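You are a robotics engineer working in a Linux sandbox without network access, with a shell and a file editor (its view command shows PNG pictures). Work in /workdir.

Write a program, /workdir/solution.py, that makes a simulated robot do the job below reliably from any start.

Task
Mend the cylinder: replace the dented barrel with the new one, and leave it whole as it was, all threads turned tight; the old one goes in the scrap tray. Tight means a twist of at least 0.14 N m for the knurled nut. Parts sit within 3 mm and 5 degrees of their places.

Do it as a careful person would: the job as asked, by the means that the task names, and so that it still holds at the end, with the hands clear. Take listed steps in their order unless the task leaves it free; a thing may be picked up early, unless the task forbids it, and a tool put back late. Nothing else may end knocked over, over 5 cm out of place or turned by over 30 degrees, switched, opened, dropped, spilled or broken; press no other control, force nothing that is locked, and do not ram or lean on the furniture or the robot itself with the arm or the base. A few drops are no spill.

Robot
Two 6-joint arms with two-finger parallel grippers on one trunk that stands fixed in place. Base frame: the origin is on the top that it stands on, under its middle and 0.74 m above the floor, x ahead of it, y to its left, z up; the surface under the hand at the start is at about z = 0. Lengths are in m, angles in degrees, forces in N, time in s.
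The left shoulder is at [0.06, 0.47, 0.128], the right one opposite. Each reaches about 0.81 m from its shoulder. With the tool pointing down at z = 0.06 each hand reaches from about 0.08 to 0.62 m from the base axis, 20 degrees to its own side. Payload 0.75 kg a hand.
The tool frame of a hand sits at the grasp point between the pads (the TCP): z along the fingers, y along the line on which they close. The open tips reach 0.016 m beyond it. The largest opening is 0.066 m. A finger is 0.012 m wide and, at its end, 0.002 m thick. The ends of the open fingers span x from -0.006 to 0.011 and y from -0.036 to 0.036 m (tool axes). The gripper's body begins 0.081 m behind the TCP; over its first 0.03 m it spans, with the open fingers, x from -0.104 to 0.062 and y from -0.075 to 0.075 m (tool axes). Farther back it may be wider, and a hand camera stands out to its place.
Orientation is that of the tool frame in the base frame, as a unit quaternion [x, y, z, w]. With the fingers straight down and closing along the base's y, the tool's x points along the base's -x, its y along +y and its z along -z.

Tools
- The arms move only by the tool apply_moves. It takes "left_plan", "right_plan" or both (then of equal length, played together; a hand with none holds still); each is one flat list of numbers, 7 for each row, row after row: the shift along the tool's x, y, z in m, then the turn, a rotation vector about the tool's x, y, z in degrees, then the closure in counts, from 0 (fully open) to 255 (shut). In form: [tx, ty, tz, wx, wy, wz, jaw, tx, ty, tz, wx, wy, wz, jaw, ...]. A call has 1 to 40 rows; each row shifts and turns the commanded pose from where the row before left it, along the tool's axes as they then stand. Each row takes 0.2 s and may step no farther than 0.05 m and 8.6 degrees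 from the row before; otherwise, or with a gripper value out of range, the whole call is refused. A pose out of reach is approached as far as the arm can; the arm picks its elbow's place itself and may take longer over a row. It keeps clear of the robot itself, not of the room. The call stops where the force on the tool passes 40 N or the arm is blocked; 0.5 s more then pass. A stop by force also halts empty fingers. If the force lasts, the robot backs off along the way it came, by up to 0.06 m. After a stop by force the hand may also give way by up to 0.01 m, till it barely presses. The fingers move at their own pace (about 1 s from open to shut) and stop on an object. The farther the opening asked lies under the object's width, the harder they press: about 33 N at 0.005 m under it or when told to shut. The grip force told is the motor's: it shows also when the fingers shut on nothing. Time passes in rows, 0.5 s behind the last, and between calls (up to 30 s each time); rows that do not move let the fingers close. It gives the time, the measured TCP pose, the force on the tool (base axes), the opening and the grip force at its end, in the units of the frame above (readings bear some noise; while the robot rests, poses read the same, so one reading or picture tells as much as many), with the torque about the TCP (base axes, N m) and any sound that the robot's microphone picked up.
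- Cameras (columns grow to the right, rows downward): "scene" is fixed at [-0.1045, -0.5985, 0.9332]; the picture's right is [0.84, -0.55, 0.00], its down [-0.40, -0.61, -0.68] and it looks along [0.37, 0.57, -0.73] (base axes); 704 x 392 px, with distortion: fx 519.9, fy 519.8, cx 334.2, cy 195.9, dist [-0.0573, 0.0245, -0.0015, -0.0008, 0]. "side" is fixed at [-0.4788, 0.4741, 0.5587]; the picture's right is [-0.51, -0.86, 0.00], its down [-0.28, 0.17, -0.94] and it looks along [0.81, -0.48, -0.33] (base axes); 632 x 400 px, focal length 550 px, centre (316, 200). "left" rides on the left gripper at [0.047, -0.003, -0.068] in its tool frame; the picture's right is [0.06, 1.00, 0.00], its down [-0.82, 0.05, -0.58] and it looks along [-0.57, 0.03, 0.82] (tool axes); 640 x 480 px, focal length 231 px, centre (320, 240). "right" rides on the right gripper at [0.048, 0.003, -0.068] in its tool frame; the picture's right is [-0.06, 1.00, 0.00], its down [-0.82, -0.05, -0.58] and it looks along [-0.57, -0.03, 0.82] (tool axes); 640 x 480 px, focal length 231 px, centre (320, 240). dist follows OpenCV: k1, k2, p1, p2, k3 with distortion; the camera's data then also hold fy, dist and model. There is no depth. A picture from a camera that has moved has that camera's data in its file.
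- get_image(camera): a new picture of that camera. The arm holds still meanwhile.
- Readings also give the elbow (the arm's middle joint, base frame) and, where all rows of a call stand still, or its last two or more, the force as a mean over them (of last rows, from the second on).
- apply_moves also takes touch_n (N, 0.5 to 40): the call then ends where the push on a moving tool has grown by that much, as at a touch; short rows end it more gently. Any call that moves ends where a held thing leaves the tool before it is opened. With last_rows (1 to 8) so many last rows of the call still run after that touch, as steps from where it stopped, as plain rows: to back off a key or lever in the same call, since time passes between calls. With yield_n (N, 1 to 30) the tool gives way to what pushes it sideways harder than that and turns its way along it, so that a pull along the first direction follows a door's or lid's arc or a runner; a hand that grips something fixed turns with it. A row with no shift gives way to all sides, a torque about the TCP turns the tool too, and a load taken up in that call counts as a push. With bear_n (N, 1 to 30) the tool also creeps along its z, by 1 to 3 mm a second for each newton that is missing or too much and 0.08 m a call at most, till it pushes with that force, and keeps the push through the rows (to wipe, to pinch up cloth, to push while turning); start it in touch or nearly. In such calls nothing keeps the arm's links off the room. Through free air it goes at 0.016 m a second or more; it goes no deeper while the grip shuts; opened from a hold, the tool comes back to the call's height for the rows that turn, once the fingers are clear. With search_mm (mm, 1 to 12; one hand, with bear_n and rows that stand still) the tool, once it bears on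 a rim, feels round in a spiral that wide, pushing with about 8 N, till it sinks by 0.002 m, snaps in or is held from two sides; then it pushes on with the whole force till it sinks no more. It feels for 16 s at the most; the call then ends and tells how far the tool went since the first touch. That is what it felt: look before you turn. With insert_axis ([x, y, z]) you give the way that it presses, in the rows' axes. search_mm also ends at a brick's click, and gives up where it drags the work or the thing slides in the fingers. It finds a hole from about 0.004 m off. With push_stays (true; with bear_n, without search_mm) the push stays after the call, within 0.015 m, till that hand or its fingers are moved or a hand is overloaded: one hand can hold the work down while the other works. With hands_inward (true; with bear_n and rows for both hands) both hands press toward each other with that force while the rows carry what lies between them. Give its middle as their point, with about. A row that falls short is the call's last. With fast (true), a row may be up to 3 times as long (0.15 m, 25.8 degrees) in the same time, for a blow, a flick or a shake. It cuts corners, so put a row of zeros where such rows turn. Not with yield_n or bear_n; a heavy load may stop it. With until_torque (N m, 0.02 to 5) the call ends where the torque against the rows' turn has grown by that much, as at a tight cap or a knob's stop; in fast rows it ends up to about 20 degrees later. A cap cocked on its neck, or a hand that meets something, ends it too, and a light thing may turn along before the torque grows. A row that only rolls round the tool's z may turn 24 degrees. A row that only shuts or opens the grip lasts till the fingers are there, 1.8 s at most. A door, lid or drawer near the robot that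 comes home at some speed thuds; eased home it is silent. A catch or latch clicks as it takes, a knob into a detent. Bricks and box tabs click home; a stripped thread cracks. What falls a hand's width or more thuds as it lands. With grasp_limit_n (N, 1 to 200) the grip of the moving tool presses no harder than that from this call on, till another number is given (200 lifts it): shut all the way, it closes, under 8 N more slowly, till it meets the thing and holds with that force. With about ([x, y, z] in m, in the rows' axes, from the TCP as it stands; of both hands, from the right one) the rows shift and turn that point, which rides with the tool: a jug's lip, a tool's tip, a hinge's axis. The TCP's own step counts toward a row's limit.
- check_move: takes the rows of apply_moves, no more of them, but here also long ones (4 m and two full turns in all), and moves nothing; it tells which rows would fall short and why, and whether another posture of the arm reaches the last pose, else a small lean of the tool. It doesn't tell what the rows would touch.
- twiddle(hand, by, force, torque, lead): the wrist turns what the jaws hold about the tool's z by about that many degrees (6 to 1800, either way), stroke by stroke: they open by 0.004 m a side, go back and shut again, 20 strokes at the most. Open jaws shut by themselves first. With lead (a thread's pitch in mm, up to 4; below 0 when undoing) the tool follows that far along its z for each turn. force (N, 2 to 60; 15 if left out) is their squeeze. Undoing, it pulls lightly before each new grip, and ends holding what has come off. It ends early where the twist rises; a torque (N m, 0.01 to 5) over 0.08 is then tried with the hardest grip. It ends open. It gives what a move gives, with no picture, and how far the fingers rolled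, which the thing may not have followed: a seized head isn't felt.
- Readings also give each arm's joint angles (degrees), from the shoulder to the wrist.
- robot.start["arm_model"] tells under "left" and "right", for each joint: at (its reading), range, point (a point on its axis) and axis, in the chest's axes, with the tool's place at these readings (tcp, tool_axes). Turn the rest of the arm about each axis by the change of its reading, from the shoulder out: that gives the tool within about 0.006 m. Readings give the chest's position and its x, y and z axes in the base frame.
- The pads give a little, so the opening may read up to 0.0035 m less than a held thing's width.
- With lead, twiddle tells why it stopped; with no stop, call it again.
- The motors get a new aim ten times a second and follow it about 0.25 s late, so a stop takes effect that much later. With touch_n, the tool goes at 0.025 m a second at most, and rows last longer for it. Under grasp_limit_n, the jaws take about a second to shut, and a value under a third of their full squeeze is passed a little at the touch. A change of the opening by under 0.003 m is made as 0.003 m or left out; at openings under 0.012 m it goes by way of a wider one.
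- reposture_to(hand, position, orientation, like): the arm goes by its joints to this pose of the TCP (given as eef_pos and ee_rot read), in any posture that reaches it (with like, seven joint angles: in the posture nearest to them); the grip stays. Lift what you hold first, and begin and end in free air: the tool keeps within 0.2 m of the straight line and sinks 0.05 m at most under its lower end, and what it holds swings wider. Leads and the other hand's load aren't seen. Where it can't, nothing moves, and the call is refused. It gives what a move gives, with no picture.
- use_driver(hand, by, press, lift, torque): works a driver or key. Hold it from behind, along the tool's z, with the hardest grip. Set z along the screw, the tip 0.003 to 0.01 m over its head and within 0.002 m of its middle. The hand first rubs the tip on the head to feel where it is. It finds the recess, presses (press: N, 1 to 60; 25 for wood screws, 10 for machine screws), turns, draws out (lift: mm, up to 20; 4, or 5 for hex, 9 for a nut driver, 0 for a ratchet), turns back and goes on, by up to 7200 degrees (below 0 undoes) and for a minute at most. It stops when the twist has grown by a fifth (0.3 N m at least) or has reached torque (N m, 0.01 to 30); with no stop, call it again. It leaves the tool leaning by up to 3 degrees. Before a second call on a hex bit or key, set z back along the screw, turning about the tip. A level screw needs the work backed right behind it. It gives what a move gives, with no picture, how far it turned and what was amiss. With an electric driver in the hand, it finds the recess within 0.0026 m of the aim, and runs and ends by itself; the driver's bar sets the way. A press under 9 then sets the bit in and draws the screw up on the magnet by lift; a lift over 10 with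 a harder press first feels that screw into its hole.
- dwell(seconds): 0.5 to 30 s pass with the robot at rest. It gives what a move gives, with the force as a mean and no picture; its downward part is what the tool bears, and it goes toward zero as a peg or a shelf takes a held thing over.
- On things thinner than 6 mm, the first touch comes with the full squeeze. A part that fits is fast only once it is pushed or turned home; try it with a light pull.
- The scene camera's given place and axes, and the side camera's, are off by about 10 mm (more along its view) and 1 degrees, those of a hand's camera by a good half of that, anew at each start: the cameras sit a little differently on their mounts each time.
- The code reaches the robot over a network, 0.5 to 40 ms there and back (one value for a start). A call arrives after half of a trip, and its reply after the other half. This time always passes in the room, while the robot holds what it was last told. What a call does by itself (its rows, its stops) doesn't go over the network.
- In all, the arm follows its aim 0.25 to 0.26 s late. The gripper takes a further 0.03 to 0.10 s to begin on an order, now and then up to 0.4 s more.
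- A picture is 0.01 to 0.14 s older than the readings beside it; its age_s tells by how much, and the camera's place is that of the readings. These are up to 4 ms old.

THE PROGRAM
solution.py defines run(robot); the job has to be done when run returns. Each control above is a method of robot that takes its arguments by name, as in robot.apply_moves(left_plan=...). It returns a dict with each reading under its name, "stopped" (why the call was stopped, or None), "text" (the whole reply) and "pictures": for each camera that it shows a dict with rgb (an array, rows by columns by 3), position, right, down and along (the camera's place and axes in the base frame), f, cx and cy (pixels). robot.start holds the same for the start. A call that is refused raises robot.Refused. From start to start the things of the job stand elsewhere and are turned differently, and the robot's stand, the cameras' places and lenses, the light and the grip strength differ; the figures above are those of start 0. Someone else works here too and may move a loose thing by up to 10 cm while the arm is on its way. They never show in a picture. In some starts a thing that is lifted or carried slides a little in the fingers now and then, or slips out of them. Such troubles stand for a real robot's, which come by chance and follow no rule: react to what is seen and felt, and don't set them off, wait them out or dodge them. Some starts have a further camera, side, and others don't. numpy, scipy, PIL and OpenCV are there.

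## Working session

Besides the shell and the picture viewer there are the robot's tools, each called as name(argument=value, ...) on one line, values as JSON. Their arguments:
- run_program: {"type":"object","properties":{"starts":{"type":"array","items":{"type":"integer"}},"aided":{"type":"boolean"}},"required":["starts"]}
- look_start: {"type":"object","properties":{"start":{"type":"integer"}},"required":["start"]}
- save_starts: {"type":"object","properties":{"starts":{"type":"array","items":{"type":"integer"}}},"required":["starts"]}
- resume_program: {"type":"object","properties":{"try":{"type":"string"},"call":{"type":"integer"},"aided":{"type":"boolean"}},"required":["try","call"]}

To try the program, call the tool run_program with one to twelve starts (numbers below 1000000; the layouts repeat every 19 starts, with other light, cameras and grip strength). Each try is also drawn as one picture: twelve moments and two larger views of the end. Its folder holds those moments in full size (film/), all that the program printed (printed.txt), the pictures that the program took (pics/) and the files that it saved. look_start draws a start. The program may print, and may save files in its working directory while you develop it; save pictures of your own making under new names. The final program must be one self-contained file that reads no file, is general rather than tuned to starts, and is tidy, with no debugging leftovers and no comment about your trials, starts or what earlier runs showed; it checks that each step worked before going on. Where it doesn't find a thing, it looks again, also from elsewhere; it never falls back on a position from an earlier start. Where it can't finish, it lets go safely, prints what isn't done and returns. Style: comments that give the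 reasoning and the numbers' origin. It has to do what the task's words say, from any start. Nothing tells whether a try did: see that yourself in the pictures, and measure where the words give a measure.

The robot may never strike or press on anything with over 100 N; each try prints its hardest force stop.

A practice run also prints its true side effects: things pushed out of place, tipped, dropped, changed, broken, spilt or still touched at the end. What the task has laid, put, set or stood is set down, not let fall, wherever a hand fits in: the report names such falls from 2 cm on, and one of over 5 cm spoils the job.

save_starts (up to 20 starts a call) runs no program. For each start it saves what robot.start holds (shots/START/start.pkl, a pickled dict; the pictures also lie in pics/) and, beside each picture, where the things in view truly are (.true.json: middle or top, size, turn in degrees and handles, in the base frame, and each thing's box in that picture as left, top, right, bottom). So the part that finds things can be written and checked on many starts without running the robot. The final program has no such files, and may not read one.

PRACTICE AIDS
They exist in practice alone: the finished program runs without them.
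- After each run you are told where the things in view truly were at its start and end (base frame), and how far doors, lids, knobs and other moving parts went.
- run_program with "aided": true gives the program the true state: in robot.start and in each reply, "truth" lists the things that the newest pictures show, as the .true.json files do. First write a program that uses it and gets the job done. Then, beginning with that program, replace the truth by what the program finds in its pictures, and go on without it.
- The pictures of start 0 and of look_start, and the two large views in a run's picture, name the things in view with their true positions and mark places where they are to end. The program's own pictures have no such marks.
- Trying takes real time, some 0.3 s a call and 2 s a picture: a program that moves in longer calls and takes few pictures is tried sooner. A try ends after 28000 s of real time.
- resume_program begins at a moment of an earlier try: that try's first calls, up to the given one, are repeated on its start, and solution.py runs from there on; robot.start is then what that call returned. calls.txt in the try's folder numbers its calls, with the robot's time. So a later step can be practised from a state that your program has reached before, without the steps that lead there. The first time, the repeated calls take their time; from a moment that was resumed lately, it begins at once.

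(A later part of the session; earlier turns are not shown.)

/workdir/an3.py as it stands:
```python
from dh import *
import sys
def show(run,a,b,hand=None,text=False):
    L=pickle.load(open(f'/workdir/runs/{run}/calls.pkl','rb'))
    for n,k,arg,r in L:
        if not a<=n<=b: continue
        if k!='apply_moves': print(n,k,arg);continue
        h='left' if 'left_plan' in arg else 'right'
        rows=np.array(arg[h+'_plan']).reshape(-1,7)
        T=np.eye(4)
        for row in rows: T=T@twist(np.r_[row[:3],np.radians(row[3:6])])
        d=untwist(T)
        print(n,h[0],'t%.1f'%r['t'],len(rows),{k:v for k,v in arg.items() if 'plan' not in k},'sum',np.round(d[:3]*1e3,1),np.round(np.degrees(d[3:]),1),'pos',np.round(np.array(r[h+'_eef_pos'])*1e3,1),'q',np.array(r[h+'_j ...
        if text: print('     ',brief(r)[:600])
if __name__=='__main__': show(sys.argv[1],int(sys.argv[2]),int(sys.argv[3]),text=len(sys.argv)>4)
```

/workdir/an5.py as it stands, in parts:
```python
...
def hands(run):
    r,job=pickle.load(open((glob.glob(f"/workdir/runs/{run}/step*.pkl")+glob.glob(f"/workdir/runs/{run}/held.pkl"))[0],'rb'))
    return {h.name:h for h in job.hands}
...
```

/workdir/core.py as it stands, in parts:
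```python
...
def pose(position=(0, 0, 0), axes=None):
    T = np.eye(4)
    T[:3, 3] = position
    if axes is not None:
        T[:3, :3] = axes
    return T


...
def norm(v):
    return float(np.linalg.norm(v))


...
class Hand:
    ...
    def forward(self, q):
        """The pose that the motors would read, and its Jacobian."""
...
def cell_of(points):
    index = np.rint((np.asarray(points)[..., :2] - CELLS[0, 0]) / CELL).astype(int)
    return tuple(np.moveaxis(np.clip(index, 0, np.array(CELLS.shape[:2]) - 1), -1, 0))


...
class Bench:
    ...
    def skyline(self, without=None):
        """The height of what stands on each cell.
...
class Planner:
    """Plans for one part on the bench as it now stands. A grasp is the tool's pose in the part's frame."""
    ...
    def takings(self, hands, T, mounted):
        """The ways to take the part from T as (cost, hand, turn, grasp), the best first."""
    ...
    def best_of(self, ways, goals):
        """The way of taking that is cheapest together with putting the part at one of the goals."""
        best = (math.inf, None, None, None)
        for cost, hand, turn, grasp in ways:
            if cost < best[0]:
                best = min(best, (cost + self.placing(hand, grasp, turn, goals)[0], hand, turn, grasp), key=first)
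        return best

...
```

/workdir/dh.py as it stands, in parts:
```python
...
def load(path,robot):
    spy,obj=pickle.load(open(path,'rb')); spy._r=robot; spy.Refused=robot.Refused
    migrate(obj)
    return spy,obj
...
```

run_program(starts=[57,77,59,72,74,60,63,64,69,70,71,75], aided=true)

```text
start 57: the program ran to its end; ended at 1179 s after 749 calls; force stops 0; side effects: none; picture: runs/031_start57/film.png
truly, at the start (base frame, m): new barrel middle [0.325, 0.144, 0.035], turned -49.0 degrees; end cover middle [0.235, 0.075, 0.149], turned -90.0 degrees; knurled nut middle [0.212, 0.098, 0.17], turned -90.0 degrees; knurled nut middle [0.258, 0.098, 0.17], turned -90.0 degrees; knurled nut middle [0.212, 0.052, 0.17], turned -90.0 degrees; knurled nut middle [0.258, 0.052, 0.17], turned -90.0 degrees; dented barrel middle [0.235, 0.075, 0.105], turned -90.0 degrees; scrap tray top [0.319, -0.163, 0.004], turned -79.0 degrees; leaflet middle [0.512, 0.198, 0.133], turned -83.0 degrees; blue parts tray middle [0.255, 0.395, 0.008], turned -90.0 degrees; scrap tray middle [0.319, -0.163, 0.018], turned -79.0 degrees
truly, at the end (base frame, m): new barrel middle [0.235, 0.075, 0.105], turned -136.0 degrees; end cover middle [0.234, 0.074, 0.149], turned -90.0 degrees; knurled nut middle [0.229, 0.362, 0.014], turned 114.0 degrees; knurled nut middle [0.353, 0.534, 0.011], turned -90.0 degrees; knurled nut middle [0.212, 0.052, 0.17], turned 19.0 degrees; knurled nut middle [0.162, 0.248, 0.01], turned 85.0 degrees; dented barrel middle [0.319, -0.16, 0.039], turned -89.0 degrees; scrap tray top [0.319, -0.163, 0.004], turned -79.0 degrees; blue parts tray middle [0.256, 0.396, 0.008], turned -90.0 degrees; leaflet middle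 [0.512, 0.198, 0.133], turned -83.0 degrees; scrap tray middle [0.319, -0.163, 0.018], turned -79.0 degrees
65 the nut 1 has slipped out of the fingers; looking again
213 the nut 3 has slipped out of the fingers; looking again
576 the nut 2 has slipped out of the fingers; looking again
737 the fingers touched something on their way to the nut 2; looking again
739 the left hand cannot reach [0.357 0.523 0.212]; looking again
741 the left hand cannot reach [0.355 0.522 0.212]; looking again
743 the left hand cannot reach [0.353 0.522 0.212]; looking again
745 the left hand cannot reach [0.352 0.521 0.212]; looking again
747 the left hand cannot reach [0.35  0.519 0.212]; looking again
749 the left hand cannot reach [0.349 0.519 0.212]; looking again
FAIL 749 Trouble('gave up on the nut 2') ['    r=f(s,*a,**k)', '  File "/workdir/core.py", line 1805, in persist']

start 77: the program ran to its end; ended at 2011 s after 1183 calls; force stops 0; side effects: none; picture: runs/031_start77/film.png
truly, at the start (base frame, m): new barrel middle [0.35, 0.018, 0.035], turned 38.0 degrees; end cover middle [0.235, 0.125, 0.149], turned -90.0 degrees; knurled nut middle [0.212, 0.148, 0.17], turned -90.0 degrees; knurled nut middle [0.258, 0.148, 0.17], turned -90.0 degrees; knurled nut middle [0.212, 0.102, 0.17], turned -90.0 degrees; knurled nut middle [0.258, 0.102, 0.17], turned -90.0 degrees; dented barrel middle [0.235, 0.125, 0.105], turned -90.0 degrees; scrap tray top [0.182, -0.144, 0.004], turned -91.0 degrees; leaflet middle [0.578, 0.113, 0.133], turned -74.0 degrees; blue parts tray middle [0.255, 0.445, 0.008], turned -90.0 degrees
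truly, at the end (base frame, m): new barrel middle [0.235, 0.125, 0.105], turned 11.0 degrees; end cover middle [0.236, 0.124, 0.148], turned -90.0 degrees; knurled nut middle [0.212, 0.148, 0.17], turned 61.0 degrees; knurled nut middle [0.258, 0.148, 0.17], turned -120.0 degrees; knurled nut middle [0.212, 0.102, 0.17], turned -115.0 degrees; knurled nut middle [0.258, 0.102, 0.17], turned -29.0 degrees; dented barrel middle [0.182, -0.147, 0.039], turned -93.0 degrees; scrap tray top [0.182, -0.144, 0.004], turned -91.0 degrees; blue parts tray middle [0.255, 0.444, 0.008], turned -90.0 degrees
323 the new barrel is not where it was; looking again
442 the nut 1 has slipped out of the fingers; looking again
642 the nut 2 has slipped out of the fingers; looking again
883 the nut 3 has slipped out of the fingers; looking again
1000 the nut 4 has slipped out of the fingers; looking again
1017 no hand can move the nut 4 from where it is; looking again

start 59: the program ran to its end; ended at 1728 s after 1034 calls; force stops 0; side effects: none; picture: runs/031_start59/film.png
truly, at the start (base frame, m): new barrel middle [0.234, 0.165, 0.035], turned 92.0 degrees; end cover middle [0.235, 0.025, 0.149], turned -90.0 degrees; knurled nut middle [0.212, 0.048, 0.17], turned -90.0 degrees; knurled nut middle [0.258, 0.048, 0.17], turned -90.0 degrees; knurled nut middle [0.212, 0.002, 0.17], turned -90.0 degrees; knurled nut middle [0.258, 0.002, 0.17], turned -90.0 degrees; dented barrel middle [0.235, 0.025, 0.105], turned -90.0 degrees; scrap tray top [0.236, -0.212, 0.004], turned -100.0 degrees; scrap tray middle [0.236, -0.212, 0.018], turned -100.0 degrees; blue parts tray middle [0.255, 0.345, 0.008], turned -90.0 degrees; leaflet middle [0.577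, 0.093, 0.133], turned -74.0 degrees
truly, at the end (base frame, m): new barrel middle [0.235, 0.025, 0.105], turned 52.0 degrees; end cover middle [0.235, 0.025, 0.148], turned -90.0 degrees; knurled nut middle [0.258, 0.048, 0.17], turned -92.0 degrees; knurled nut middle [0.212, 0.048, 0.17], turned 101.0 degrees; knurled nut middle [0.212, 0.002, 0.17], turned 35.0 degrees; knurled nut middle [0.258, 0.002, 0.17], turned 26.0 degrees; dented barrel middle [0.236, -0.214, 0.039], turned -124.0 degrees; scrap tray top [0.237, -0.212, 0.004], turned -100.0 degrees; blue parts tray middle [0.255, 0.345, 0.008], turned -90.0 degrees; scrap tray middle [0.237, -0.212, 0.018], turned -100.0 degrees
391 the end cover has slipped out of the fingers; looking again
458 the nut 1 has slipped out of the fingers; looking again
584 the nut 2 has slipped out of the fingers; looking again
774 the nut 3 is not where it was; looking again

start 72: the program ran to its end; ended at 1151 s after 585 calls; force stops 0; side effects: none; picture: runs/031_start72/film.png
truly, at the start (base frame, m): new barrel middle [0.299, -0.003, 0.035], turned -100.0 degrees; end cover middle [0.165, 0.075, 0.149], turned 90.0 degrees; knurled nut middle [0.188, 0.052, 0.17], turned 90.0 degrees; knurled nut middle [0.142, 0.052, 0.17], turned 90.0 degrees; knurled nut middle [0.188, 0.098, 0.17], turned 90.0 degrees; knurled nut middle [0.142, 0.098, 0.17], turned 90.0 degrees; dented barrel middle [0.165, 0.075, 0.105], turned 90.0 degrees; scrap tray top [0.265, 0.226, 0.004], turned 126.0 degrees; scrap tray middle [0.265, 0.226, 0.018], turned 126.0 degrees; blue parts tray middle [0.145, -0.245, 0.008], turned 90.0 degrees
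truly, at the end (base frame, m): new barrel middle [0.165, 0.075, 0.105], turned -127.0 degrees; end cover middle [0.165, 0.074, 0.149], turned 90.0 degrees; knurled nut middle [0.176, 0.322, 0.01], turned -68.0 degrees; knurled nut middle [0.163, 0.343, 0.01], turned -84.0 degrees; knurled nut middle [0.214, 0.367, 0.01], turned -73.0 degrees; knurled nut middle [0.249, 0.423, 0.01], turned -91.0 degrees; dented barrel middle [0.264, 0.225, 0.039], turned 129.0 degrees; scrap tray top [0.265, 0.226, 0.004], turned 126.0 degrees; scrap tray middle [0.265, 0.226, 0.018], turned 126.0 degrees; leaflet middle [-0.181, 0.11, 0.133], turned 89.0 degrees; blue parts tray middle [0.145, -0.245, 0.008], turned 90.0 degrees
115 the nut 2 has slipped out of the fingers; looking again
344 no hand can move the new barrel from where it is; looking again
473 the nut 1 has slipped out of the fingers; looking again
489 no hand can move the nut 1 from where it is; looking again
505 no hand can move the nut 1 from where it is; looking again
521 no hand can move the nut 1 from where it is; looking again
537 no hand can move the nut 1 from where it is; looking again
553 no hand can move the nut 1 from where it is; looking again
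569 no hand can move the nut 1 from where it is; looking again
585 no hand can move the nut 1 from where it is; looking again
FAIL 585 Trouble('gave up on the nut 1') ['    r=f(s,*a,**k)', '  File "/workdir/core.py", line 1805, in persist']

start 74: the program ran to its end; ended at 1256 s after 659 calls; force stops 0; side effects: none; picture: runs/031_start74/film.png
truly, at the start (base frame, m): new barrel middle [0.222, 0.113, 0.035], turned 136.0 degrees; end cover middle [0.185, -0.025, 0.149], turned -90.0 degrees; knurled nut middle [0.162, -0.002, 0.17], turned -90.0 degrees; knurled nut middle [0.208, -0.002, 0.17], turned -90.0 degrees; knurled nut middle [0.162, -0.048, 0.17], turned -90.0 degrees; knurled nut middle [0.208, -0.048, 0.17], turned -90.0 degrees; dented barrel middle [0.185, -0.025, 0.105], turned -90.0 degrees; scrap tray top [0.185, -0.199, 0.004], turned -102.0 degrees; scrap tray middle [0.185, -0.199, 0.018], turned -102.0 degrees; leaflet middle [0.464, 0.043, 0.133], turned -108.0 degrees; blue parts tray middle [0.205, 0.295, 0.008], turned -90.0 degrees
truly, at the end (base frame, m): new barrel middle [0.185, -0.025, 0.105], turned -68.0 degrees; end cover middle [0.185, -0.025, 0.149], turned -90.0 degrees; knurled nut middle [0.315, -0.304, 0.01], turned -25.0 degrees; knurled nut middle [0.314, -0.229, 0.01], turned 18.0 degrees; knurled nut middle [0.156, -0.34, 0.01], turned -14.0 degrees; knurled nut middle [0.28, -0.35, 0.01], turned 54.0 degrees; dented barrel middle [0.187, -0.198, 0.039], turned -110.0 degrees; scrap tray top [0.185, -0.199, 0.004], turned -102.0 degrees; scrap tray middle [0.185, -0.199, 0.018], turned -102.0 degrees; blue parts tray middle [0.205, 0.295, 0.008], turned -90.0 degrees
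335 the new barrel has slipped out of the fingers; looking again
488 the nut 1 has slipped out of the fingers; looking again
513 the fingers touched something on their way to the nut 1; looking again
534 the right arm fell short; looking again
560 the fingers touched something on their way to the nut 1; looking again
586 the right arm is stuck: it found no way there; nothing moved; looking again
612 the fingers touched something on their way to the nut 1; looking again
633 the right arm fell short; looking again
659 the fingers touched something on their way to the nut 1; looking again
FAIL 659 Trouble('gave up on the nut 1') ['    r=f(s,*a,**k)', '  File "/workdir/core.py", line 1805, in persist']

start 60: the program ran to its end; ended at 1476 s after 832 calls; force stops 0; side effects: none; picture: runs/031_start60/film.png
truly, at the start (base frame, m): new barrel middle [0.149, 0.111, 0.035], turned -29.0 degrees; end cover middle [0.235, 0.125, 0.149], turned -90.0 degrees; knurled nut middle [0.212, 0.148, 0.17], turned -90.0 degrees; knurled nut middle [0.258, 0.148, 0.17], turned -90.0 degrees; knurled nut middle [0.212, 0.102, 0.17], turned -90.0 degrees; knurled nut middle [0.258, 0.102, 0.17], turned -90.0 degrees; dented barrel middle [0.235, 0.125, 0.105], turned -90.0 degrees; scrap tray top [0.237, -0.172, 0.004], turned -123.0 degrees; blue parts tray middle [0.255, 0.445, 0.008], turned -90.0 degrees; leaflet middle [0.524, 0.049, 0.133], turned -82.0 degrees; scrap tray middle [0.237, -0.172, 0.018], turned -123.0 degrees
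truly, at the end (base frame, m): new barrel middle [0.235, 0.124, 0.105], turned 32.0 degrees; end cover middle [0.235, 0.124, 0.148], turned -90.0 degrees; knurled nut middle [0.212, 0.148, 0.17], turned 12.0 degrees; knurled nut middle [0.258, 0.148, 0.17], turned 52.0 degrees; knurled nut middle [0.212, 0.102, 0.17], turned 40.0 degrees; knurled nut middle [0.258, 0.102, 0.17], turned 12.0 degrees; dented barrel middle [0.238, -0.172, 0.039], turned -75.0 degrees; scrap tray top [0.237, -0.172, 0.004], turned -123.0 degrees; blue parts tray middle [0.257, 0.445, 0.008], turned -90.0 degrees; scrap tray middle [0.237, -0.172, 0.018], turned -123.0 degrees
408 the nut 1 has slipped out of the fingers; looking again
545 the nut 2 has slipped out of the fingers; looking again
670 the nut 3 is not where it was; looking again

start 63: the program ran to its end; ended at 1496 s after 851 calls; force stops 0; side effects: none; picture: runs/031_start63/film.png
truly, at the start (base frame, m): new barrel middle [0.045, 0.178, 0.035], turned -60.0 degrees; end cover middle [0.235, 0.125, 0.149], turned -90.0 degrees; knurled nut middle [0.212, 0.148, 0.17], turned -90.0 degrees; knurled nut middle [0.258, 0.148, 0.17], turned -90.0 degrees; knurled nut middle [0.212, 0.102, 0.17], turned -90.0 degrees; knurled nut middle [0.258, 0.102, 0.17], turned -90.0 degrees; dented barrel middle [0.235, 0.125, 0.105], turned -90.0 degrees; scrap tray top [0.174, -0.162, 0.004], turned -94.0 degrees; blue parts tray middle [0.255, 0.445, 0.008], turned -90.0 degrees; leaflet middle [0.503, 0.181, 0.133], turned -107.0 degrees
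truly, at the end (base frame, m): new barrel middle [0.235, 0.125, 0.105], turned -132.0 degrees; end cover middle [0.235, 0.124, 0.148], turned -90.0 degrees; knurled nut middle [0.212, 0.148, 0.17], turned 28.0 degrees; knurled nut middle [0.258, 0.148, 0.17], turned 36.0 degrees; knurled nut middle [0.212, 0.102, 0.17], turned 26.0 degrees; knurled nut middle [0.258, 0.102, 0.17], turned 7.0 degrees; dented barrel middle [0.172, -0.167, 0.039], turned -100.0 degrees; scrap tray top [0.174, -0.162, 0.004], turned -94.0 degrees; blue parts tray middle [0.256, 0.445, 0.008], turned -90.0 degrees; leaflet middle [0.503, 0.181, 0.133], turned -107.0 degrees
342 the new barrel has slipped out of the fingers; looking again

start 64: the program ran to its end; ended at 1482 s after 890 calls; force stops 0; side effects: none; picture: runs/031_start64/film.png
truly, at the start (base frame, m): new barrel middle [0.133, 0.096, 0.035], turned 112.0 degrees; end cover middle [0.235, 0.025, 0.149], turned -90.0 degrees; knurled nut middle [0.212, 0.048, 0.17], turned -90.0 degrees; knurled nut middle [0.258, 0.048, 0.17], turned -90.0 degrees; knurled nut middle [0.212, 0.002, 0.17], turned -90.0 degrees; knurled nut middle [0.258, 0.002, 0.17], turned -90.0 degrees; dented barrel middle [0.235, 0.025, 0.105], turned -90.0 degrees; scrap tray top [0.25, -0.25, 0.004], turned -77.0 degrees; scrap tray middle [0.25, -0.25, 0.018], turned -77.0 degrees; blue parts tray middle [0.255, 0.345, 0.008], turned -90.0 degrees; leaflet middle [0.595, 0.106, 0.133], turned -99.0 degrees
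truly, at the end (base frame, m): new barrel middle [0.235, 0.025, 0.105], turned 125.0 degrees; end cover middle [0.236, 0.025, 0.148], turned -90.0 degrees; knurled nut middle [0.212, 0.048, 0.17], turned -42.0 degrees; knurled nut middle [0.258, 0.048, 0.17], turned -42.0 degrees; knurled nut middle [0.212, 0.002, 0.17], turned 7.0 degrees; knurled nut middle [0.258, 0.002, 0.17], turned -3.0 degrees; dented barrel middle [0.25, -0.246, 0.039], turned -131.0 degrees; scrap tray top [0.25, -0.249, 0.004], turned -77.0 degrees; blue parts tray middle [0.256, 0.345, 0.008], turned -90.0 degrees; scrap tray middle [0.25, -0.249, 0.018], turned -77.0 degrees
370 the new barrel has slipped out of the fingers; looking again

start 69: the program ran to its end; ended at 1424 s after 825 calls; force stops 0; side effects: none; picture: runs/031_start69/film.png
truly, at the start (base frame, m): new barrel middle [0.333, 0.11, 0.035], turned -66.0 degrees; end cover middle [0.235, 0.125, 0.149], turned -90.0 degrees; knurled nut middle [0.212, 0.148, 0.17], turned -90.0 degrees; knurled nut middle [0.258, 0.148, 0.17], turned -90.0 degrees; knurled nut middle [0.212, 0.102, 0.17], turned -90.0 degrees; knurled nut middle [0.258, 0.102, 0.17], turned -90.0 degrees; dented barrel middle [0.235, 0.125, 0.105], turned -90.0 degrees; scrap tray top [0.225, -0.17, 0.004], turned -97.0 degrees; blue parts tray middle [0.255, 0.445, 0.008], turned -90.0 degrees; leaflet middle [0.552, 0.024, 0.133], turned -80.0 degrees; scrap tray middle [0.225, -0.17, 0.018], turned -97.0 degrees
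truly, at the end (base frame, m): new barrel middle [0.235, 0.125, 0.105], turned -123.0 degrees; end cover middle [0.235, 0.125, 0.148], turned -90.0 degrees; knurled nut middle [0.212, 0.148, 0.17], turned 40.0 degrees; knurled nut middle [0.258, 0.148, 0.17], turned -16.0 degrees; knurled nut middle [0.212, 0.102, 0.17], turned -38.0 degrees; knurled nut middle [0.258, 0.102, 0.17], turned 41.0 degrees; dented barrel middle [0.229, -0.176, 0.039], turned 14.0 degrees; scrap tray top [0.225, -0.17, 0.004], turned -97.0 degrees; blue parts tray middle [0.255, 0.445, 0.008], turned -90.0 degrees; scrap tray middle [0.225, -0.17, 0.018], turned -97.0 degrees
619 the nut 3 has slipped out of the fingers; looking again
731 the nut 4 has slipped out of the fingers; looking again

start 70: the program ran to its end; ended at 1718 s after 986 calls; force stops 0; side effects: none; picture: runs/031_start70/film.png
truly, at the start (base frame, m): new barrel middle [0.089, 0.168, 0.035], turned 77.0 degrees; end cover middle [0.235, 0.075, 0.149], turned -90.0 degrees; knurled nut middle [0.212, 0.098, 0.17], turned -90.0 degrees; knurled nut middle [0.258, 0.098, 0.17], turned -90.0 degrees; knurled nut middle [0.212, 0.052, 0.17], turned -90.0 degrees; knurled nut middle [0.258, 0.052, 0.17], turned -90.0 degrees; dented barrel middle [0.235, 0.075, 0.105], turned -90.0 degrees; scrap tray top [0.136, -0.129, 0.004], turned -90.0 degrees; leaflet middle [0.516, 0.134, 0.133], turned -89.0 degrees; blue parts tray middle [0.255, 0.395, 0.008], turned -90.0 degrees
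truly, at the end (base frame, m): new barrel middle [0.235, 0.075, 0.105], turned 114.0 degrees; end cover middle [0.235, 0.074, 0.148], turned -90.0 degrees; knurled nut middle [0.212, 0.098, 0.17], turned 0.0 degrees; knurled nut middle [0.258, 0.098, 0.17], turned 42.0 degrees; knurled nut middle [0.212, 0.052, 0.17], turned -172.0 degrees; knurled nut middle [0.258, 0.052, 0.17], turned 52.0 degrees; dented barrel middle [0.14, -0.134, 0.039], turned -111.0 degrees; scrap tray top [0.136, -0.129, 0.004], turned -90.0 degrees; blue parts tray middle [0.258, 0.4, 0.008], turned -90.0 degrees
325 the new barrel has slipped out of the fingers; looking again
566 nut 1 jammed before it was down; looking again
878 the nut 4 has slipped out of the fingers; looking again

start 71: the program ran to its end; ended at 1520 s after 810 calls; force stops 0; side effects: none; picture: runs/031_start71/film.png
truly, at the start (base frame, m): new barrel middle [0.097, 0.154, 0.035], turned -128.0 degrees; end cover middle [0.235, 0.125, 0.149], turned -90.0 degrees; knurled nut middle [0.212, 0.148, 0.17], turned -90.0 degrees; knurled nut middle [0.258, 0.148, 0.17], turned -90.0 degrees; knurled nut middle [0.212, 0.102, 0.17], turned -90.0 degrees; knurled nut middle [0.258, 0.102, 0.17], turned -90.0 degrees; dented barrel middle [0.235, 0.125, 0.105], turned -90.0 degrees; scrap tray top [0.163, -0.111, 0.004], turned -89.0 degrees; blue parts tray middle [0.255, 0.445, 0.008], turned -90.0 degrees; leaflet middle [0.505, 0.07, 0.133], turned -88.0 degrees
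truly, at the end (base frame, m): new barrel middle [0.235, 0.125, 0.105], turned -73.0 degrees; end cover middle [0.235, 0.125, 0.148], turned -90.0 degrees; knurled nut middle [0.212, 0.148, 0.17], turned 29.0 degrees; knurled nut middle [0.258, 0.148, 0.17], turned 11.0 degrees; knurled nut middle [0.212, 0.102, 0.17], turned 21.0 degrees; knurled nut middle [0.258, 0.102, 0.17], turned 57.0 degrees; dented barrel middle [0.159, -0.111, 0.039], turned -116.0 degrees; scrap tray top [0.163, -0.111, 0.004], turned -89.0 degrees; blue parts tray middle [0.256, 0.445, 0.008], turned -90.0 degrees
322 the new barrel has slipped out of the fingers; looking again
527 the left arm fell short; looking again

start 75: the program ran to its end; ended at 1466 s after 780 calls; force stops 0; side effects: none; picture: runs/031_start75/film.png
truly, at the start (base frame, m): new barrel middle [0.154, 0.081, 0.035], turned 99.0 degrees; end cover middle [0.235, 0.125, 0.149], turned -90.0 degrees; knurled nut middle [0.212, 0.148, 0.17], turned -90.0 degrees; knurled nut middle [0.258, 0.148, 0.17], turned -90.0 degrees; knurled nut middle [0.212, 0.102, 0.17], turned -90.0 degrees; knurled nut middle [0.258, 0.102, 0.17], turned -90.0 degrees; dented barrel middle [0.235, 0.125, 0.105], turned -90.0 degrees; scrap tray top [0.139, -0.108, 0.004], turned -92.0 degrees; leaflet middle [0.485, 0.219, 0.133], turned -78.0 degrees; blue parts tray middle [0.255, 0.445, 0.008], turned -90.0 degrees
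truly, at the end (base frame, m): new barrel middle [0.235, 0.125, 0.105], turned 165.0 degrees; end cover middle [0.235, 0.124, 0.148], turned -90.0 degrees; knurled nut middle [0.212, 0.148, 0.17], turned 32.0 degrees; knurled nut middle [0.258, 0.148, 0.17], turned 44.0 degrees; knurled nut middle [0.212, 0.102, 0.17], turned 6.0 degrees; knurled nut middle [0.258, 0.102, 0.17], turned 27.0 degrees; dented barrel middle [0.148, -0.115, 0.039], turned -124.0 degrees; scrap tray top [0.139, -0.108, 0.004], turned -92.0 degrees; blue parts tray middle [0.255, 0.445, 0.008], turned -90.0 degrees; leaflet middle [0.485, 0.219, 0.133], turned -78.0 degrees
296 the new barrel is not where it was; looking again
309 no hand reaches the new barrel; looking again
437 the nut 1 has slipped out of the fingers; looking again
```

```bash
cd /workdir; cat > sh.sh <<'E'
# sh.sh RUN_startS a b [regex]
awk -v a=$2 -v b=$3 '$1+0>=a && $1+0<=b' /workdir/runs/$1/log.txt | grep "${4:-TAKE\|PUT\|SAY\|search\|DROP\|False [0-9]\|STEP\|hold 0.[0-6]}" | cut -c1-${W:-140}
E
chmod +x sh.sh; echo 57; ./sh.sh 031_start57 570 740; ./sh.sh 031_start57 728 740 .; python3 an3.py 031_start57 731 739 | cut -c1-170; echo 70; W=220 ./sh.sh 031_start70 495 570 'confirm\|TW\|stroke\|tight\|thread\|dip\|SAY\|hold\|TAKE'
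```

```text
57
570 t958    settle False 12 [0.1 -2.8 0.3|0.7 0.1 -1.0]
572 t961  DROP nut 2 (0.279 0.416 0.0875 -9)
576 t964 SAY the nut 2 has slipped out of the fingers; looking again
589 t993   search nut 2  0.81 (0.281 0.401 0.0141 axis -32 TIP 90)
593 t1006   search nut 2 near 0.84 (0.281 0.402 0.0151 axis -31 TIP 89)
593 t1006  TAKE nut 2 left turn 0 tilt 90  (0.281 0.402 0.0151 axis -31 TIP 89)
610 t1029    settle False 12 [-0.6 -1.6 0.9|0.6 0.1 -0.5]
626 t1045    settle False 12 [-0.4 -1.3 -0.6|0.5 -0.3 -0.3]
629 t1048  PUT nut 2 onto the cylinder via
645 t1065    settle False 12 [-0.8 -1.9 0.8|0.4 0.8 -0.6]
653 t1072  TAKE nut 2 left turn 0 tilt 90  (0.360 0.492 0.0101 axis 29 TIP 92)
671 t1097    settle False 12 [2.1 -1.4 2.2|0.4 1.4 -0.7]
687 t1113    settle False 12 [0.9 -2.1 0.4|0.6 0.2 -0.5]
690 t1116  PUT nut 2 onto the cylinder via
706 t1132    settle False 12 [-3.5 -2.2 0.4|0.7 -0.1 -0.5]
714 t1140  TAKE nut 2 left turn 0 tilt 45  (0.340 0.526 0.0100 axis 0 TIP 88)
732 t1160    settle False 12 [-0.3 -1.8 2.6|0.4 -0.2 0.2]
737 t1166 SAY the fingers touched something on their way to the nut 2; looking again
739 t1168 SAY the left hand cannot reach [0.357 0.523 0.212]; looking again
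732 t1160    settle False 12 [-0.3 -1.8 2.6|0.4 -0.2 0.2]
737 t1166   felt 7.4 5 off [ 0.3 -1.8  7.4]
737 t1166 SAY the fingers touched something on their way to the nut 2; looking again
737 t1166  RECOVER 0.0322
739 t1168  SURVEY
739 t1168 SAY the left hand cannot reach [0.357 0.523 0.212]; looking again
739 t1168  RECOVER 0.0322
731 l t1159.0 2 {} sum [-1.5 -0.7  3.4] [-0.2 -0.1  0.1] pos [362.8 534.   45.6] q [ -6.5  35.2  90.3  -8.9 107.3  -2.4] F [5.9, -0.7, -0.5] 
732 l t1159.9 2 {} sum [ 1.5  0.1 -3.5] [0.1 0.  0.1] pos [362.6 534.1  46. ] q [ -6.5  35.2  90.3  -8.9 107.4  -2.4] F [-0.9, 0.5, -1.5] 
733 l t1161.0 3 {} sum [-11.3  -1.6   8.7] [-0.1  0.8  0.1] pos [363.1 534.   39.8] q [ -6.5  36.   90.3  -8.9 106.7  -2.4] F [-4.1, -0.9, 2.2] 
734 l t1162.1 3 {} sum [-4.5 -0.6  3.5] [-0.   0.1  0. ] pos [363.6 534.3  34.8] q [ -6.5  36.6  90.2  -8.9 106.   -2.3] F [-2.4, -0.4, 1.3] 
735 l t1163.2 3 {} sum [-4.5 -0.7  3.5] [-0.   0.1  0. ] pos [364.2 533.8  28.9] q [ -6.5  37.3  90.2  -8.8 105.3  -2.1] F [-2.2, 0.4, 2.4] 
736 l t1164.4 3 {} sum [-4.4 -0.5  3.3] [-0.   0.   0.2] pos [364.5 534.1  27.4] q [ -6.5  37.5  90.2  -8.8 105.1  -2. ] F [-12.9, -1.8, 11.8] 
737 l t1165.5 3 {} sum [-5.2 -0.8  4.6] [-0.   0.3 -0. ] pos [364.8 534.1  27.1] q [ -6.5  37.5  90.1  -8.8 105.   -2. ] F [-14.2, -1.7, 22.0] 
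738 l t1166.4 2 {} sum [0. 0. 0.] [0. 0. 0.] pos [364.9 534.1  27. ] q [ -6.5  37.5  90.1  -8.8 105.   -2. ] F [-13.6, -1.6, 21.7] 
739 l t1167.7 4 {} sum [ 33.3   3.1 -27.7] [ 0.6 -2.4 -0.1] pos [363.8 533.   45.7] q [ -6.4  35.2  90.1  -8.5 107.3  -2.4] F [0.8, 0.0, -3.4] 
70
499 t879   tighten True [0.   0.1  0.08 0.16 0.18 0.21 0.12 0.13 0.18 0.18 0.2 ] 0.0204 32.9
502 t882    confirm nut 1 True 0.90 [0.0 0.0 2.1|0.0 0.0 0.0] True rise 2.1
502 t882  TAKE nut 1 left turn 270 tilt 0  (0.223 0.065 0.1621 -2)
506 t886    confirm nut 1 True 0.85 [0.0 0.0 -2.1|0.0 0.0 0.0] True rise 0.0
519 t904     stroke -168 -0.03 gap 0.0204
524 t916     stroke -168 -0.03 gap 0.0204
529 t927     stroke -168 -0.03 gap 0.0204
533 t938     stroke -168 -0.06 gap 0.0207
535 t947     stroke -168 -0.06 gap 0.0207
538 t957     stroke -168 -0.05 gap 0.0207
540 t966     stroke -168 -0.02 gap 0.0204
548 t975    hold 0.85 [0.4 0.0 -0.5|0.0 0.4 -0.0] 0.0207
551 t981    hold 0.96 [-0.2 0.1 0.4|-0.1 -0.7 0.0] 0.0207
553 t984    hold 0.98 [0.1 -0.0 -0.2|-0.1 -0.7 -0.0] 0.0207
566 t997    confirm nut 1 True 0.94 [-0.2 0.6 0.1|0.0 -0.0 -0.0] False (0.308 0.375 0.0040 81)
566 t997 SAY nut 1 jammed before it was down; looking again
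```

```bash
cd /workdir && python3 an3.py 031_start57 558 570 | cut -c1-150 | head -8; echo 74; ./sh.sh 031_start74 484 590 'TAKE\|SAY\|search\|DROP\|felt\|settle'; python3 an3.py 031_start74 509 513 | cut -c1-170; python3 an3.py 031_start74 530 534 t| cut -c1-250; echo 72; ./sh.sh 031_start72 340 365;  ./sh.sh 031_start72 468 490; echo 71; ./sh.sh 031_start71 500 530; python3 an3.py 031_start71 526 526 t | cut -c1-330; echo 75; ./sh.sh 031_start75 290 330; echo 77; ./sh.sh 031_start77 996 1040
```

```text
558 l t946.5 3 {} sum [-0.1 -0.9  5.9] [ 0.1 -0.   0.2] pos [283.7 426.5  22.8] q [ 12.4  -7.  141.6  -2.1  47.8   4. ] F [0.7, -0.4, 3.1] 
559 l t947.4 2 {} sum [-1.3  0.7 -4.2] [-0.  -0.3 -0.5] pos [282.9 427.9  22.7] q [ 12.   -7.  141.6  -2.   48.1   3.6] F [1.5, -1.1, -2.3] 
560 l t948.3 2 {} sum [-3.  -1.6 -1.1] [ 0.1 -0.9 -0. ] pos [283.4 427.   22.6] q [ 12.2  -7.  141.7  -2.   47.8   4.3] F [1.0, 1.1, -0.7] 
561 l t949.2 2 {} sum [ 1.7  0.  -0.2] [-0.   0.4  0.4] pos [283.4 426.9  22.6] q [ 12.3  -7.  141.7  -2.2  47.8   4.3] F [3.2, 0.1, -3.3] 
562 l t950.2 2 {} sum [ 0.1  1.1 -0. ] [ 0.   0.  -0.2] pos [283.2 426.8  22.6] q [ 12.3  -7.  141.7  -2.2  47.8   4.3] F [3.4, -1.3, -2.4] 
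563 l t951.1 2 {} sum [ 0.   0.1 -0. ] [ 0. -0.  0.] pos [283.1 426.9  22.6] q [ 12.3  -7.  141.7  -2.2  47.8   4.3] F [3.1, -1.1, -3.0] 
564 l t952.0 2 {} sum [-1.9 -0.1  0. ] [ 0.  -0.5  0. ] pos [284.1 426.8  22.8] q [ 12.3  -7.1 141.7  -2.2  47.6   4.2] F [3.2, -1.5, -0.8] 
565 l t952.9 2 {} sum [ 2.2  0.2 -0.2] [-0.1  0.6  0. ] pos [282.4 427.4  22.8] q [ 12.2  -7.1 141.7  -2.1  48.1   3.9] F [0.6, -1.3, -3.2] 
74
484 t860  DROP nut 1 (0.211 -0.351 0.0889 56)
488 t864 SAY the nut 1 has slipped out of the fingers; looking again
501 t893   search nut 1  0.77 (0.157 -0.335 -0.0011 0)
504 t901   search nut 1 near 0.83 (0.156 -0.338 0.0202 axis 53 TIP 179)
504 t901  TAKE nut 1 right turn 30 tilt 135  (0.156 -0.337 0.0202 axis 53 TIP 179)
513 t918   felt 13.0 3 off [ 1.6 -0.6 13. ]
513 t918 SAY the fingers touched something on their way to the nut 1; looking again
526 t948   search nut 1  0.77 (0.157 -0.335 -0.0010 0)
529 t956   search nut 1 near 0.86 (0.156 -0.338 0.0201 axis 16 TIP 179)
529 t956  TAKE nut 1 right turn 219 tilt 135  (0.156 -0.338 0.0201 axis 16 TIP 179)
534 t971 SAY the right arm fell short; looking again
548 t1005   search nut 1  0.74 (0.157 -0.334 -0.0008 0)
551 t1012   search nut 1 near 0.86 (0.156 -0.338 0.0198 axis 23 TIP 179)
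551 t1012  TAKE nut 1 right turn 30 tilt 135  (0.156 -0.338 0.0198 axis 23 TIP 179)
560 t1030   felt 12.8 3 off [ 0.7  0.6 12.8]
560 t1030 SAY the fingers touched something on their way to the nut 1; looking again
573 t1060   search nut 1  0.80 (0.157 -0.335 -0.0010 0)
576 t1067   search nut 1 near 0.83 (0.156 -0.338 0.0199 axis 36 TIP 179)
576 t1067  TAKE nut 1 right turn 219 tilt 135  (0.156 -0.338 0.0199 axis 36 TIP 179)
586 t1085 SAY the right arm is stuck: it found no way there; nothing moved; looking again
509 get_image {'camera': 'right'}
510 r t915.1 2 {} sum [ 1.7  0.5 -4.1] [-0.4  0.1 -0. ] pos [ 161.7 -346.5   41.5] q [ 13.6   0.1 144.9  30.   73.9  25.3] F [-1.3, 0.2, -2.1] 
511 r t916.2 3 {} sum [-4.7 -1.1  7.6] [ 0.4 -0.1 -0. ] pos [ 163.2 -346.9   35.1] q [ 13.5   1.  145.3  30.3  72.1  24. ] F [0.5, 0.3, 1.6] 
512 r t917.4 3 {} sum [-3.6 -0.1  3.9] [0.  0.  0.1] pos [ 162.8 -347.2   29.9] q [ 13.5   2.1 145.6  30.5  70.9  23.2] F [0.6, 0.6, 1.8] 
513 r t918.5 3 {} sum [-3.7 -0.   3.9] [0.  0.  0.1] pos [ 163.3 -347.1   26.5] q [ 13.4   2.9 145.6  30.6  70.2  22.8] F [1.0, -0.6, 3.5] 
530 r t962.0 2 {} sum [0. 0. 0.] [0. 0. 0.] pos [ 159.2 -338.   108.9] q [ 53.7 -35.1 144.4  -0.5  69.   -2.9] F [1.6, 1.8, 0.4] 
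      
531 r t968.3 28 {} sum [ 8.8 -3.7 10.3] [-36.4 -34.3 -77.3] pos [ 159.2 -345.8   99.4] q [  10.3  -14.   144.1   31.7   84.8 -143.2] F [0.8, 1.8, 2.0] 
      
532 get_image {'camera': 'right'}
533 r t970.0 6 {} sum [42.2 -2.1 42. ] [ 0.5  0.8 -0.6] pos [ 159.8 -345.2   45.3] q [  10.    -3.8  148.4   33.6   72.2 -152.1] F [0.7, 0.1, 3.1] 
      right hand out of reach, approached as far as the arm can: row 5 (row 5: the arm would meet the robot's body; short by 0.004 m and 0.0 degrees)
534 reposture_to {'hand': 'right', 'position': [0.16169179462295474, -0.34320694600946955, 0.04650695220400747], 'like': [10.555137381552663, -4.273778177632369, 0.0, 148.11481246864918, 33.925084540584656, 72.03547738813847, -151.91075792863757], 'o
72
344 t666 STEP 6 new barrel onto the cylinder
344 t666 SAY no hand can move the new barrel from where it is; looking again
357 t694   search new barrel  0.71 (0.306 -0.004 -0.0034 -1)
469 t883  DROP nut 1 (0.130 0.290 0.0881 -46)
473 t887 SAY the nut 1 has slipped out of the fingers; looking again
486 t916   search nut 1  0.73 (0.179 0.347 -0.0019 -1)
489 t923   search nut 1 near 0.83 (0.179 0.346 0.0200 axis -65 TIP 179)
489 t923 SAY no hand can move the nut 1 from where it is; looking again
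71
527 t981 SAY the left arm fell short; looking again
526 l t980.3 16 {} sum [0. 0. 0.] [ 0.   0.  68.8] pos [228.9  95.5 180.1] q [  67.     8.1   89.1   -2.8   79.4 -121.3] F [-0.2, -0.4, -0.8] 
      left hand out of reach, approached as far as the arm can: row 1 (row 1: the arm can't take that pose from this posture; short by 0.0 m and 4.0 degrees)
75
290 t577 STEP 6 new barrel onto the cylinder
290 t577  TAKE new barrel left turn 180 tilt 0  (0.172 0.065 -0.0017 -3)
296 t587    confirm new barrel False 0.09
296 t587 SAY the new barrel is not where it was; looking again
309 t618   search new barrel  0.73 (0.225 0.156 0.0319 axis -3 TIP 89)
309 t618 SAY no hand reaches the new barrel; looking again
320 t656   search new barrel  0.70 (0.135 0.160 -0.0015 -3)
77
996 t1665  DROP nut 4 (0.129 0.244 0.0877 -95)
1000 t1668 SAY the nut 4 has slipped out of the fingers; looking again
1013 t1697   search nut 4  0.82 (0.121 0.243 0.0098 axis -177 TIP 89)
1017 t1708   search nut 4 near 0.65 (0.113 0.232 -0.0025 axis 81 TIP 72)
1017 t1708 SAY no hand can move the nut 4 from where it is; looking again
1030 t1738   search nut 4  0.81 (0.121 0.244 0.0103 axis -176 TIP 89)
1034 t1749   search nut 4 near 0.74 (0.121 0.244 0.0107 axis -177 TIP 89)
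1034 t1749  TAKE nut 4 left turn 180 tilt 90  (0.121 0.244 0.0107 axis -177 TIP 89)
```

```bash
cd /workdir && python3 - <<'E'
from dh import *
M=pickle.load(open('runs/031_start57/moves.pkl','rb'))
for n,name,q,aim,mid,path,q2,aim2,held in M:
    if n in (300,400,500,540,556,562,563,564): print(n,'step',np.round(np.degrees(path[-1]-q),2),'lag',np.round(np.degrees(aim2-q2),2),'mid',np.round(np.degrees(mid),2))
spy,job=pickle.load(open('runs/031_start57/step0.pkl','rb'));h=job.hands[0];print(np.degrees(h.limits).T)
for e in (135,140,142,144,146,148):
    q=np.radians([0,0,e,0,50,0]);T=h.forward(q)[0];print(e,norm(T[:3,3]-h.hand_length*T[:3,2]-h.pivots[1]),end='; ')
print()
L=pickle.load(open('runs/031_start57/calls.pkl','rb'))
print([ (n,(r['stopped'] or '')[:20]) for n,k,a,r in L if k=='apply_moves' and r['stopped']])
spy,job=pickle.load(open('runs/031_start72/step6.pkl','rb'));b=job.bench;p=b.new
print(p.pose[:3,3],p.mounted,[h.name for h in job.hands]);P=Planner(b,p);w=P.takings(job.hands,p.pose,False);print(len(w),[(round(x[0],1),x[1].name,x[2]) for x in w[:4]],P.best_of(w,[p.seat])[0],P.skyline[cell_of(p.pose[:3,3])])
E
python3 an3.py 031_start71 520 526 | cut -c1-190; grep -A3 'TWIST' runs/031_start71/log.txt | sed -n 1,12p | cut -c1-150
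```

```text
500 step [-0.14  0.    0.    0.   -0.09  0.  ] lag [-0.11 -1.43 -0.13 -0.04  0.05  0.05] mid [ 0.11 -1.43 -0.15  0.    0.01  0.01]
556 step [ 0.01  0.7   0.48 -0.93 -1.25  0.  ] lag [-0.07  1.13 -0.52 -1.61 -0.13  0.08] mid [-0.    0.23 -1.02 -0.6   0.21  0.21]
562 step [-0.03  0.    0.   -0.88  0.06 -0.18] lag [-0.08  0.13 -0.91 -1.57  0.44  0.15] mid [ 0.12  0.1  -0.88 -0.6   0.11  0.47]
563 step [-0.06  0.    0.   -0.87  0.02 -0.15] lag [-0.09  0.1  -0.89 -1.57  0.39  0.11] mid [ 0.1   0.1  -0.88 -0.6   0.13  0.42]
564 step [-0.05  0.    0.   -0.87 -0.02 -0.14] lag [-0.08  0.18 -0.88 -1.56  0.07  0.12] mid [ 0.08  0.1  -0.88 -0.6   0.13  0.37]
[[-175.  -104.     2.  -175.  -105.  -175. ]
 [  76.5   70.   178.   175.   126.   175. ]]
135 0.28545025380410305; 140 0.2618745148221322; 142 0.25230247239272846; 144 0.24265382983477066; 146 0.23293155773544966; 148 0.2231386548637382; 
[(523, 'stopped in row 25 (l')]
[0.1564 0.1079 0.0356] False ['left', 'right']
0 [] inf 0.046
520 l t973.0 3 {} sum [0. 0. 0.] [0. 0. 6.] pos [226.1 100.3 178.9] q [  67.     7.9   89.5   -2.5   80.4 -106.7] F [13.7, -9.9, -0.4] 
521 l t974.1 3 {} sum [0. 0. 0.] [0. 0. 3.] pos [226.4  99.9 178.9] q [  67.     7.9   89.5   -2.6   80.3 -108.7] F [13.9, -11.4, 1.2] 
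522 l t975.2 3 {} sum [0. 0. 0.] [0. 0. 3.] pos [227.5  98.5 179.2] q [  67.     8.    89.4   -2.7   79.9 -113. ] F [15.8, -11.9, -1.0] 
523 l t976.3 3 {} sum [0. 0. 0.] [0. 0. 3.] pos [227.8  97.8 179.4] q [  67.     8.    89.4   -2.7   79.8 -115.5] F [17.9, -16.8, 0.0] 
524 l t977.4 3 {} sum [0. 0. 0.] [0. 0. 3.] pos [227.9  97.1 179.5] q [  67.     8.    89.3   -2.7   79.7 -118.2] F [16.5, -17.9, -1.0] 
525 l t978.5 3 {} sum [0. 0. 0.] [0. 0. 3.] pos [228.4  96.2 179.5] q [  67.     8.1   89.2   -2.6   79.5 -121.4] F [18.9, -20.5, -8.5] 
526 l t980.3 16 {} sum [0. 0. 0.] [ 0.   0.  68.8] pos [228.9  95.5 180.1] q [  67.     8.1   89.1   -2.8   79.4 -121.3] F [-0.2, -0.4, -0.8] 
495 t945   TWIST left {'until_torque': 0.08} roll 18 Mz -0.13
495 t945     stroke 18 -0.13 gap 0.0203
525 t978   tighten False [-0.02  0.04  0.14  0.13  0.13  0.12  0.16  0.18  0.19  0.13  0.16  0.11  0.06  0.03  0.09  0.17  0.14  0.01  0.05  0.05 -0.0
527 t981 SAY the left arm fell short; looking again
--
557 t1033   TWIST left {'until_torque': 0.08} roll -166 Mz -0.22
557 t1033     stroke -165 -0.22 gap 0.0203
560 t1036   tighten True [0.07 0.21 0.28] 0.0203 33.3
563 t1039    locate left True 0.77 [0.5 -0.1 -0.5|0.2 -0.1 -0.1]
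--
632 t1170   TWIST left {'until_torque': 0.08} roll -27 Mz -0.04
632 t1170     stroke -26 -0.04 gap 0.0203
```

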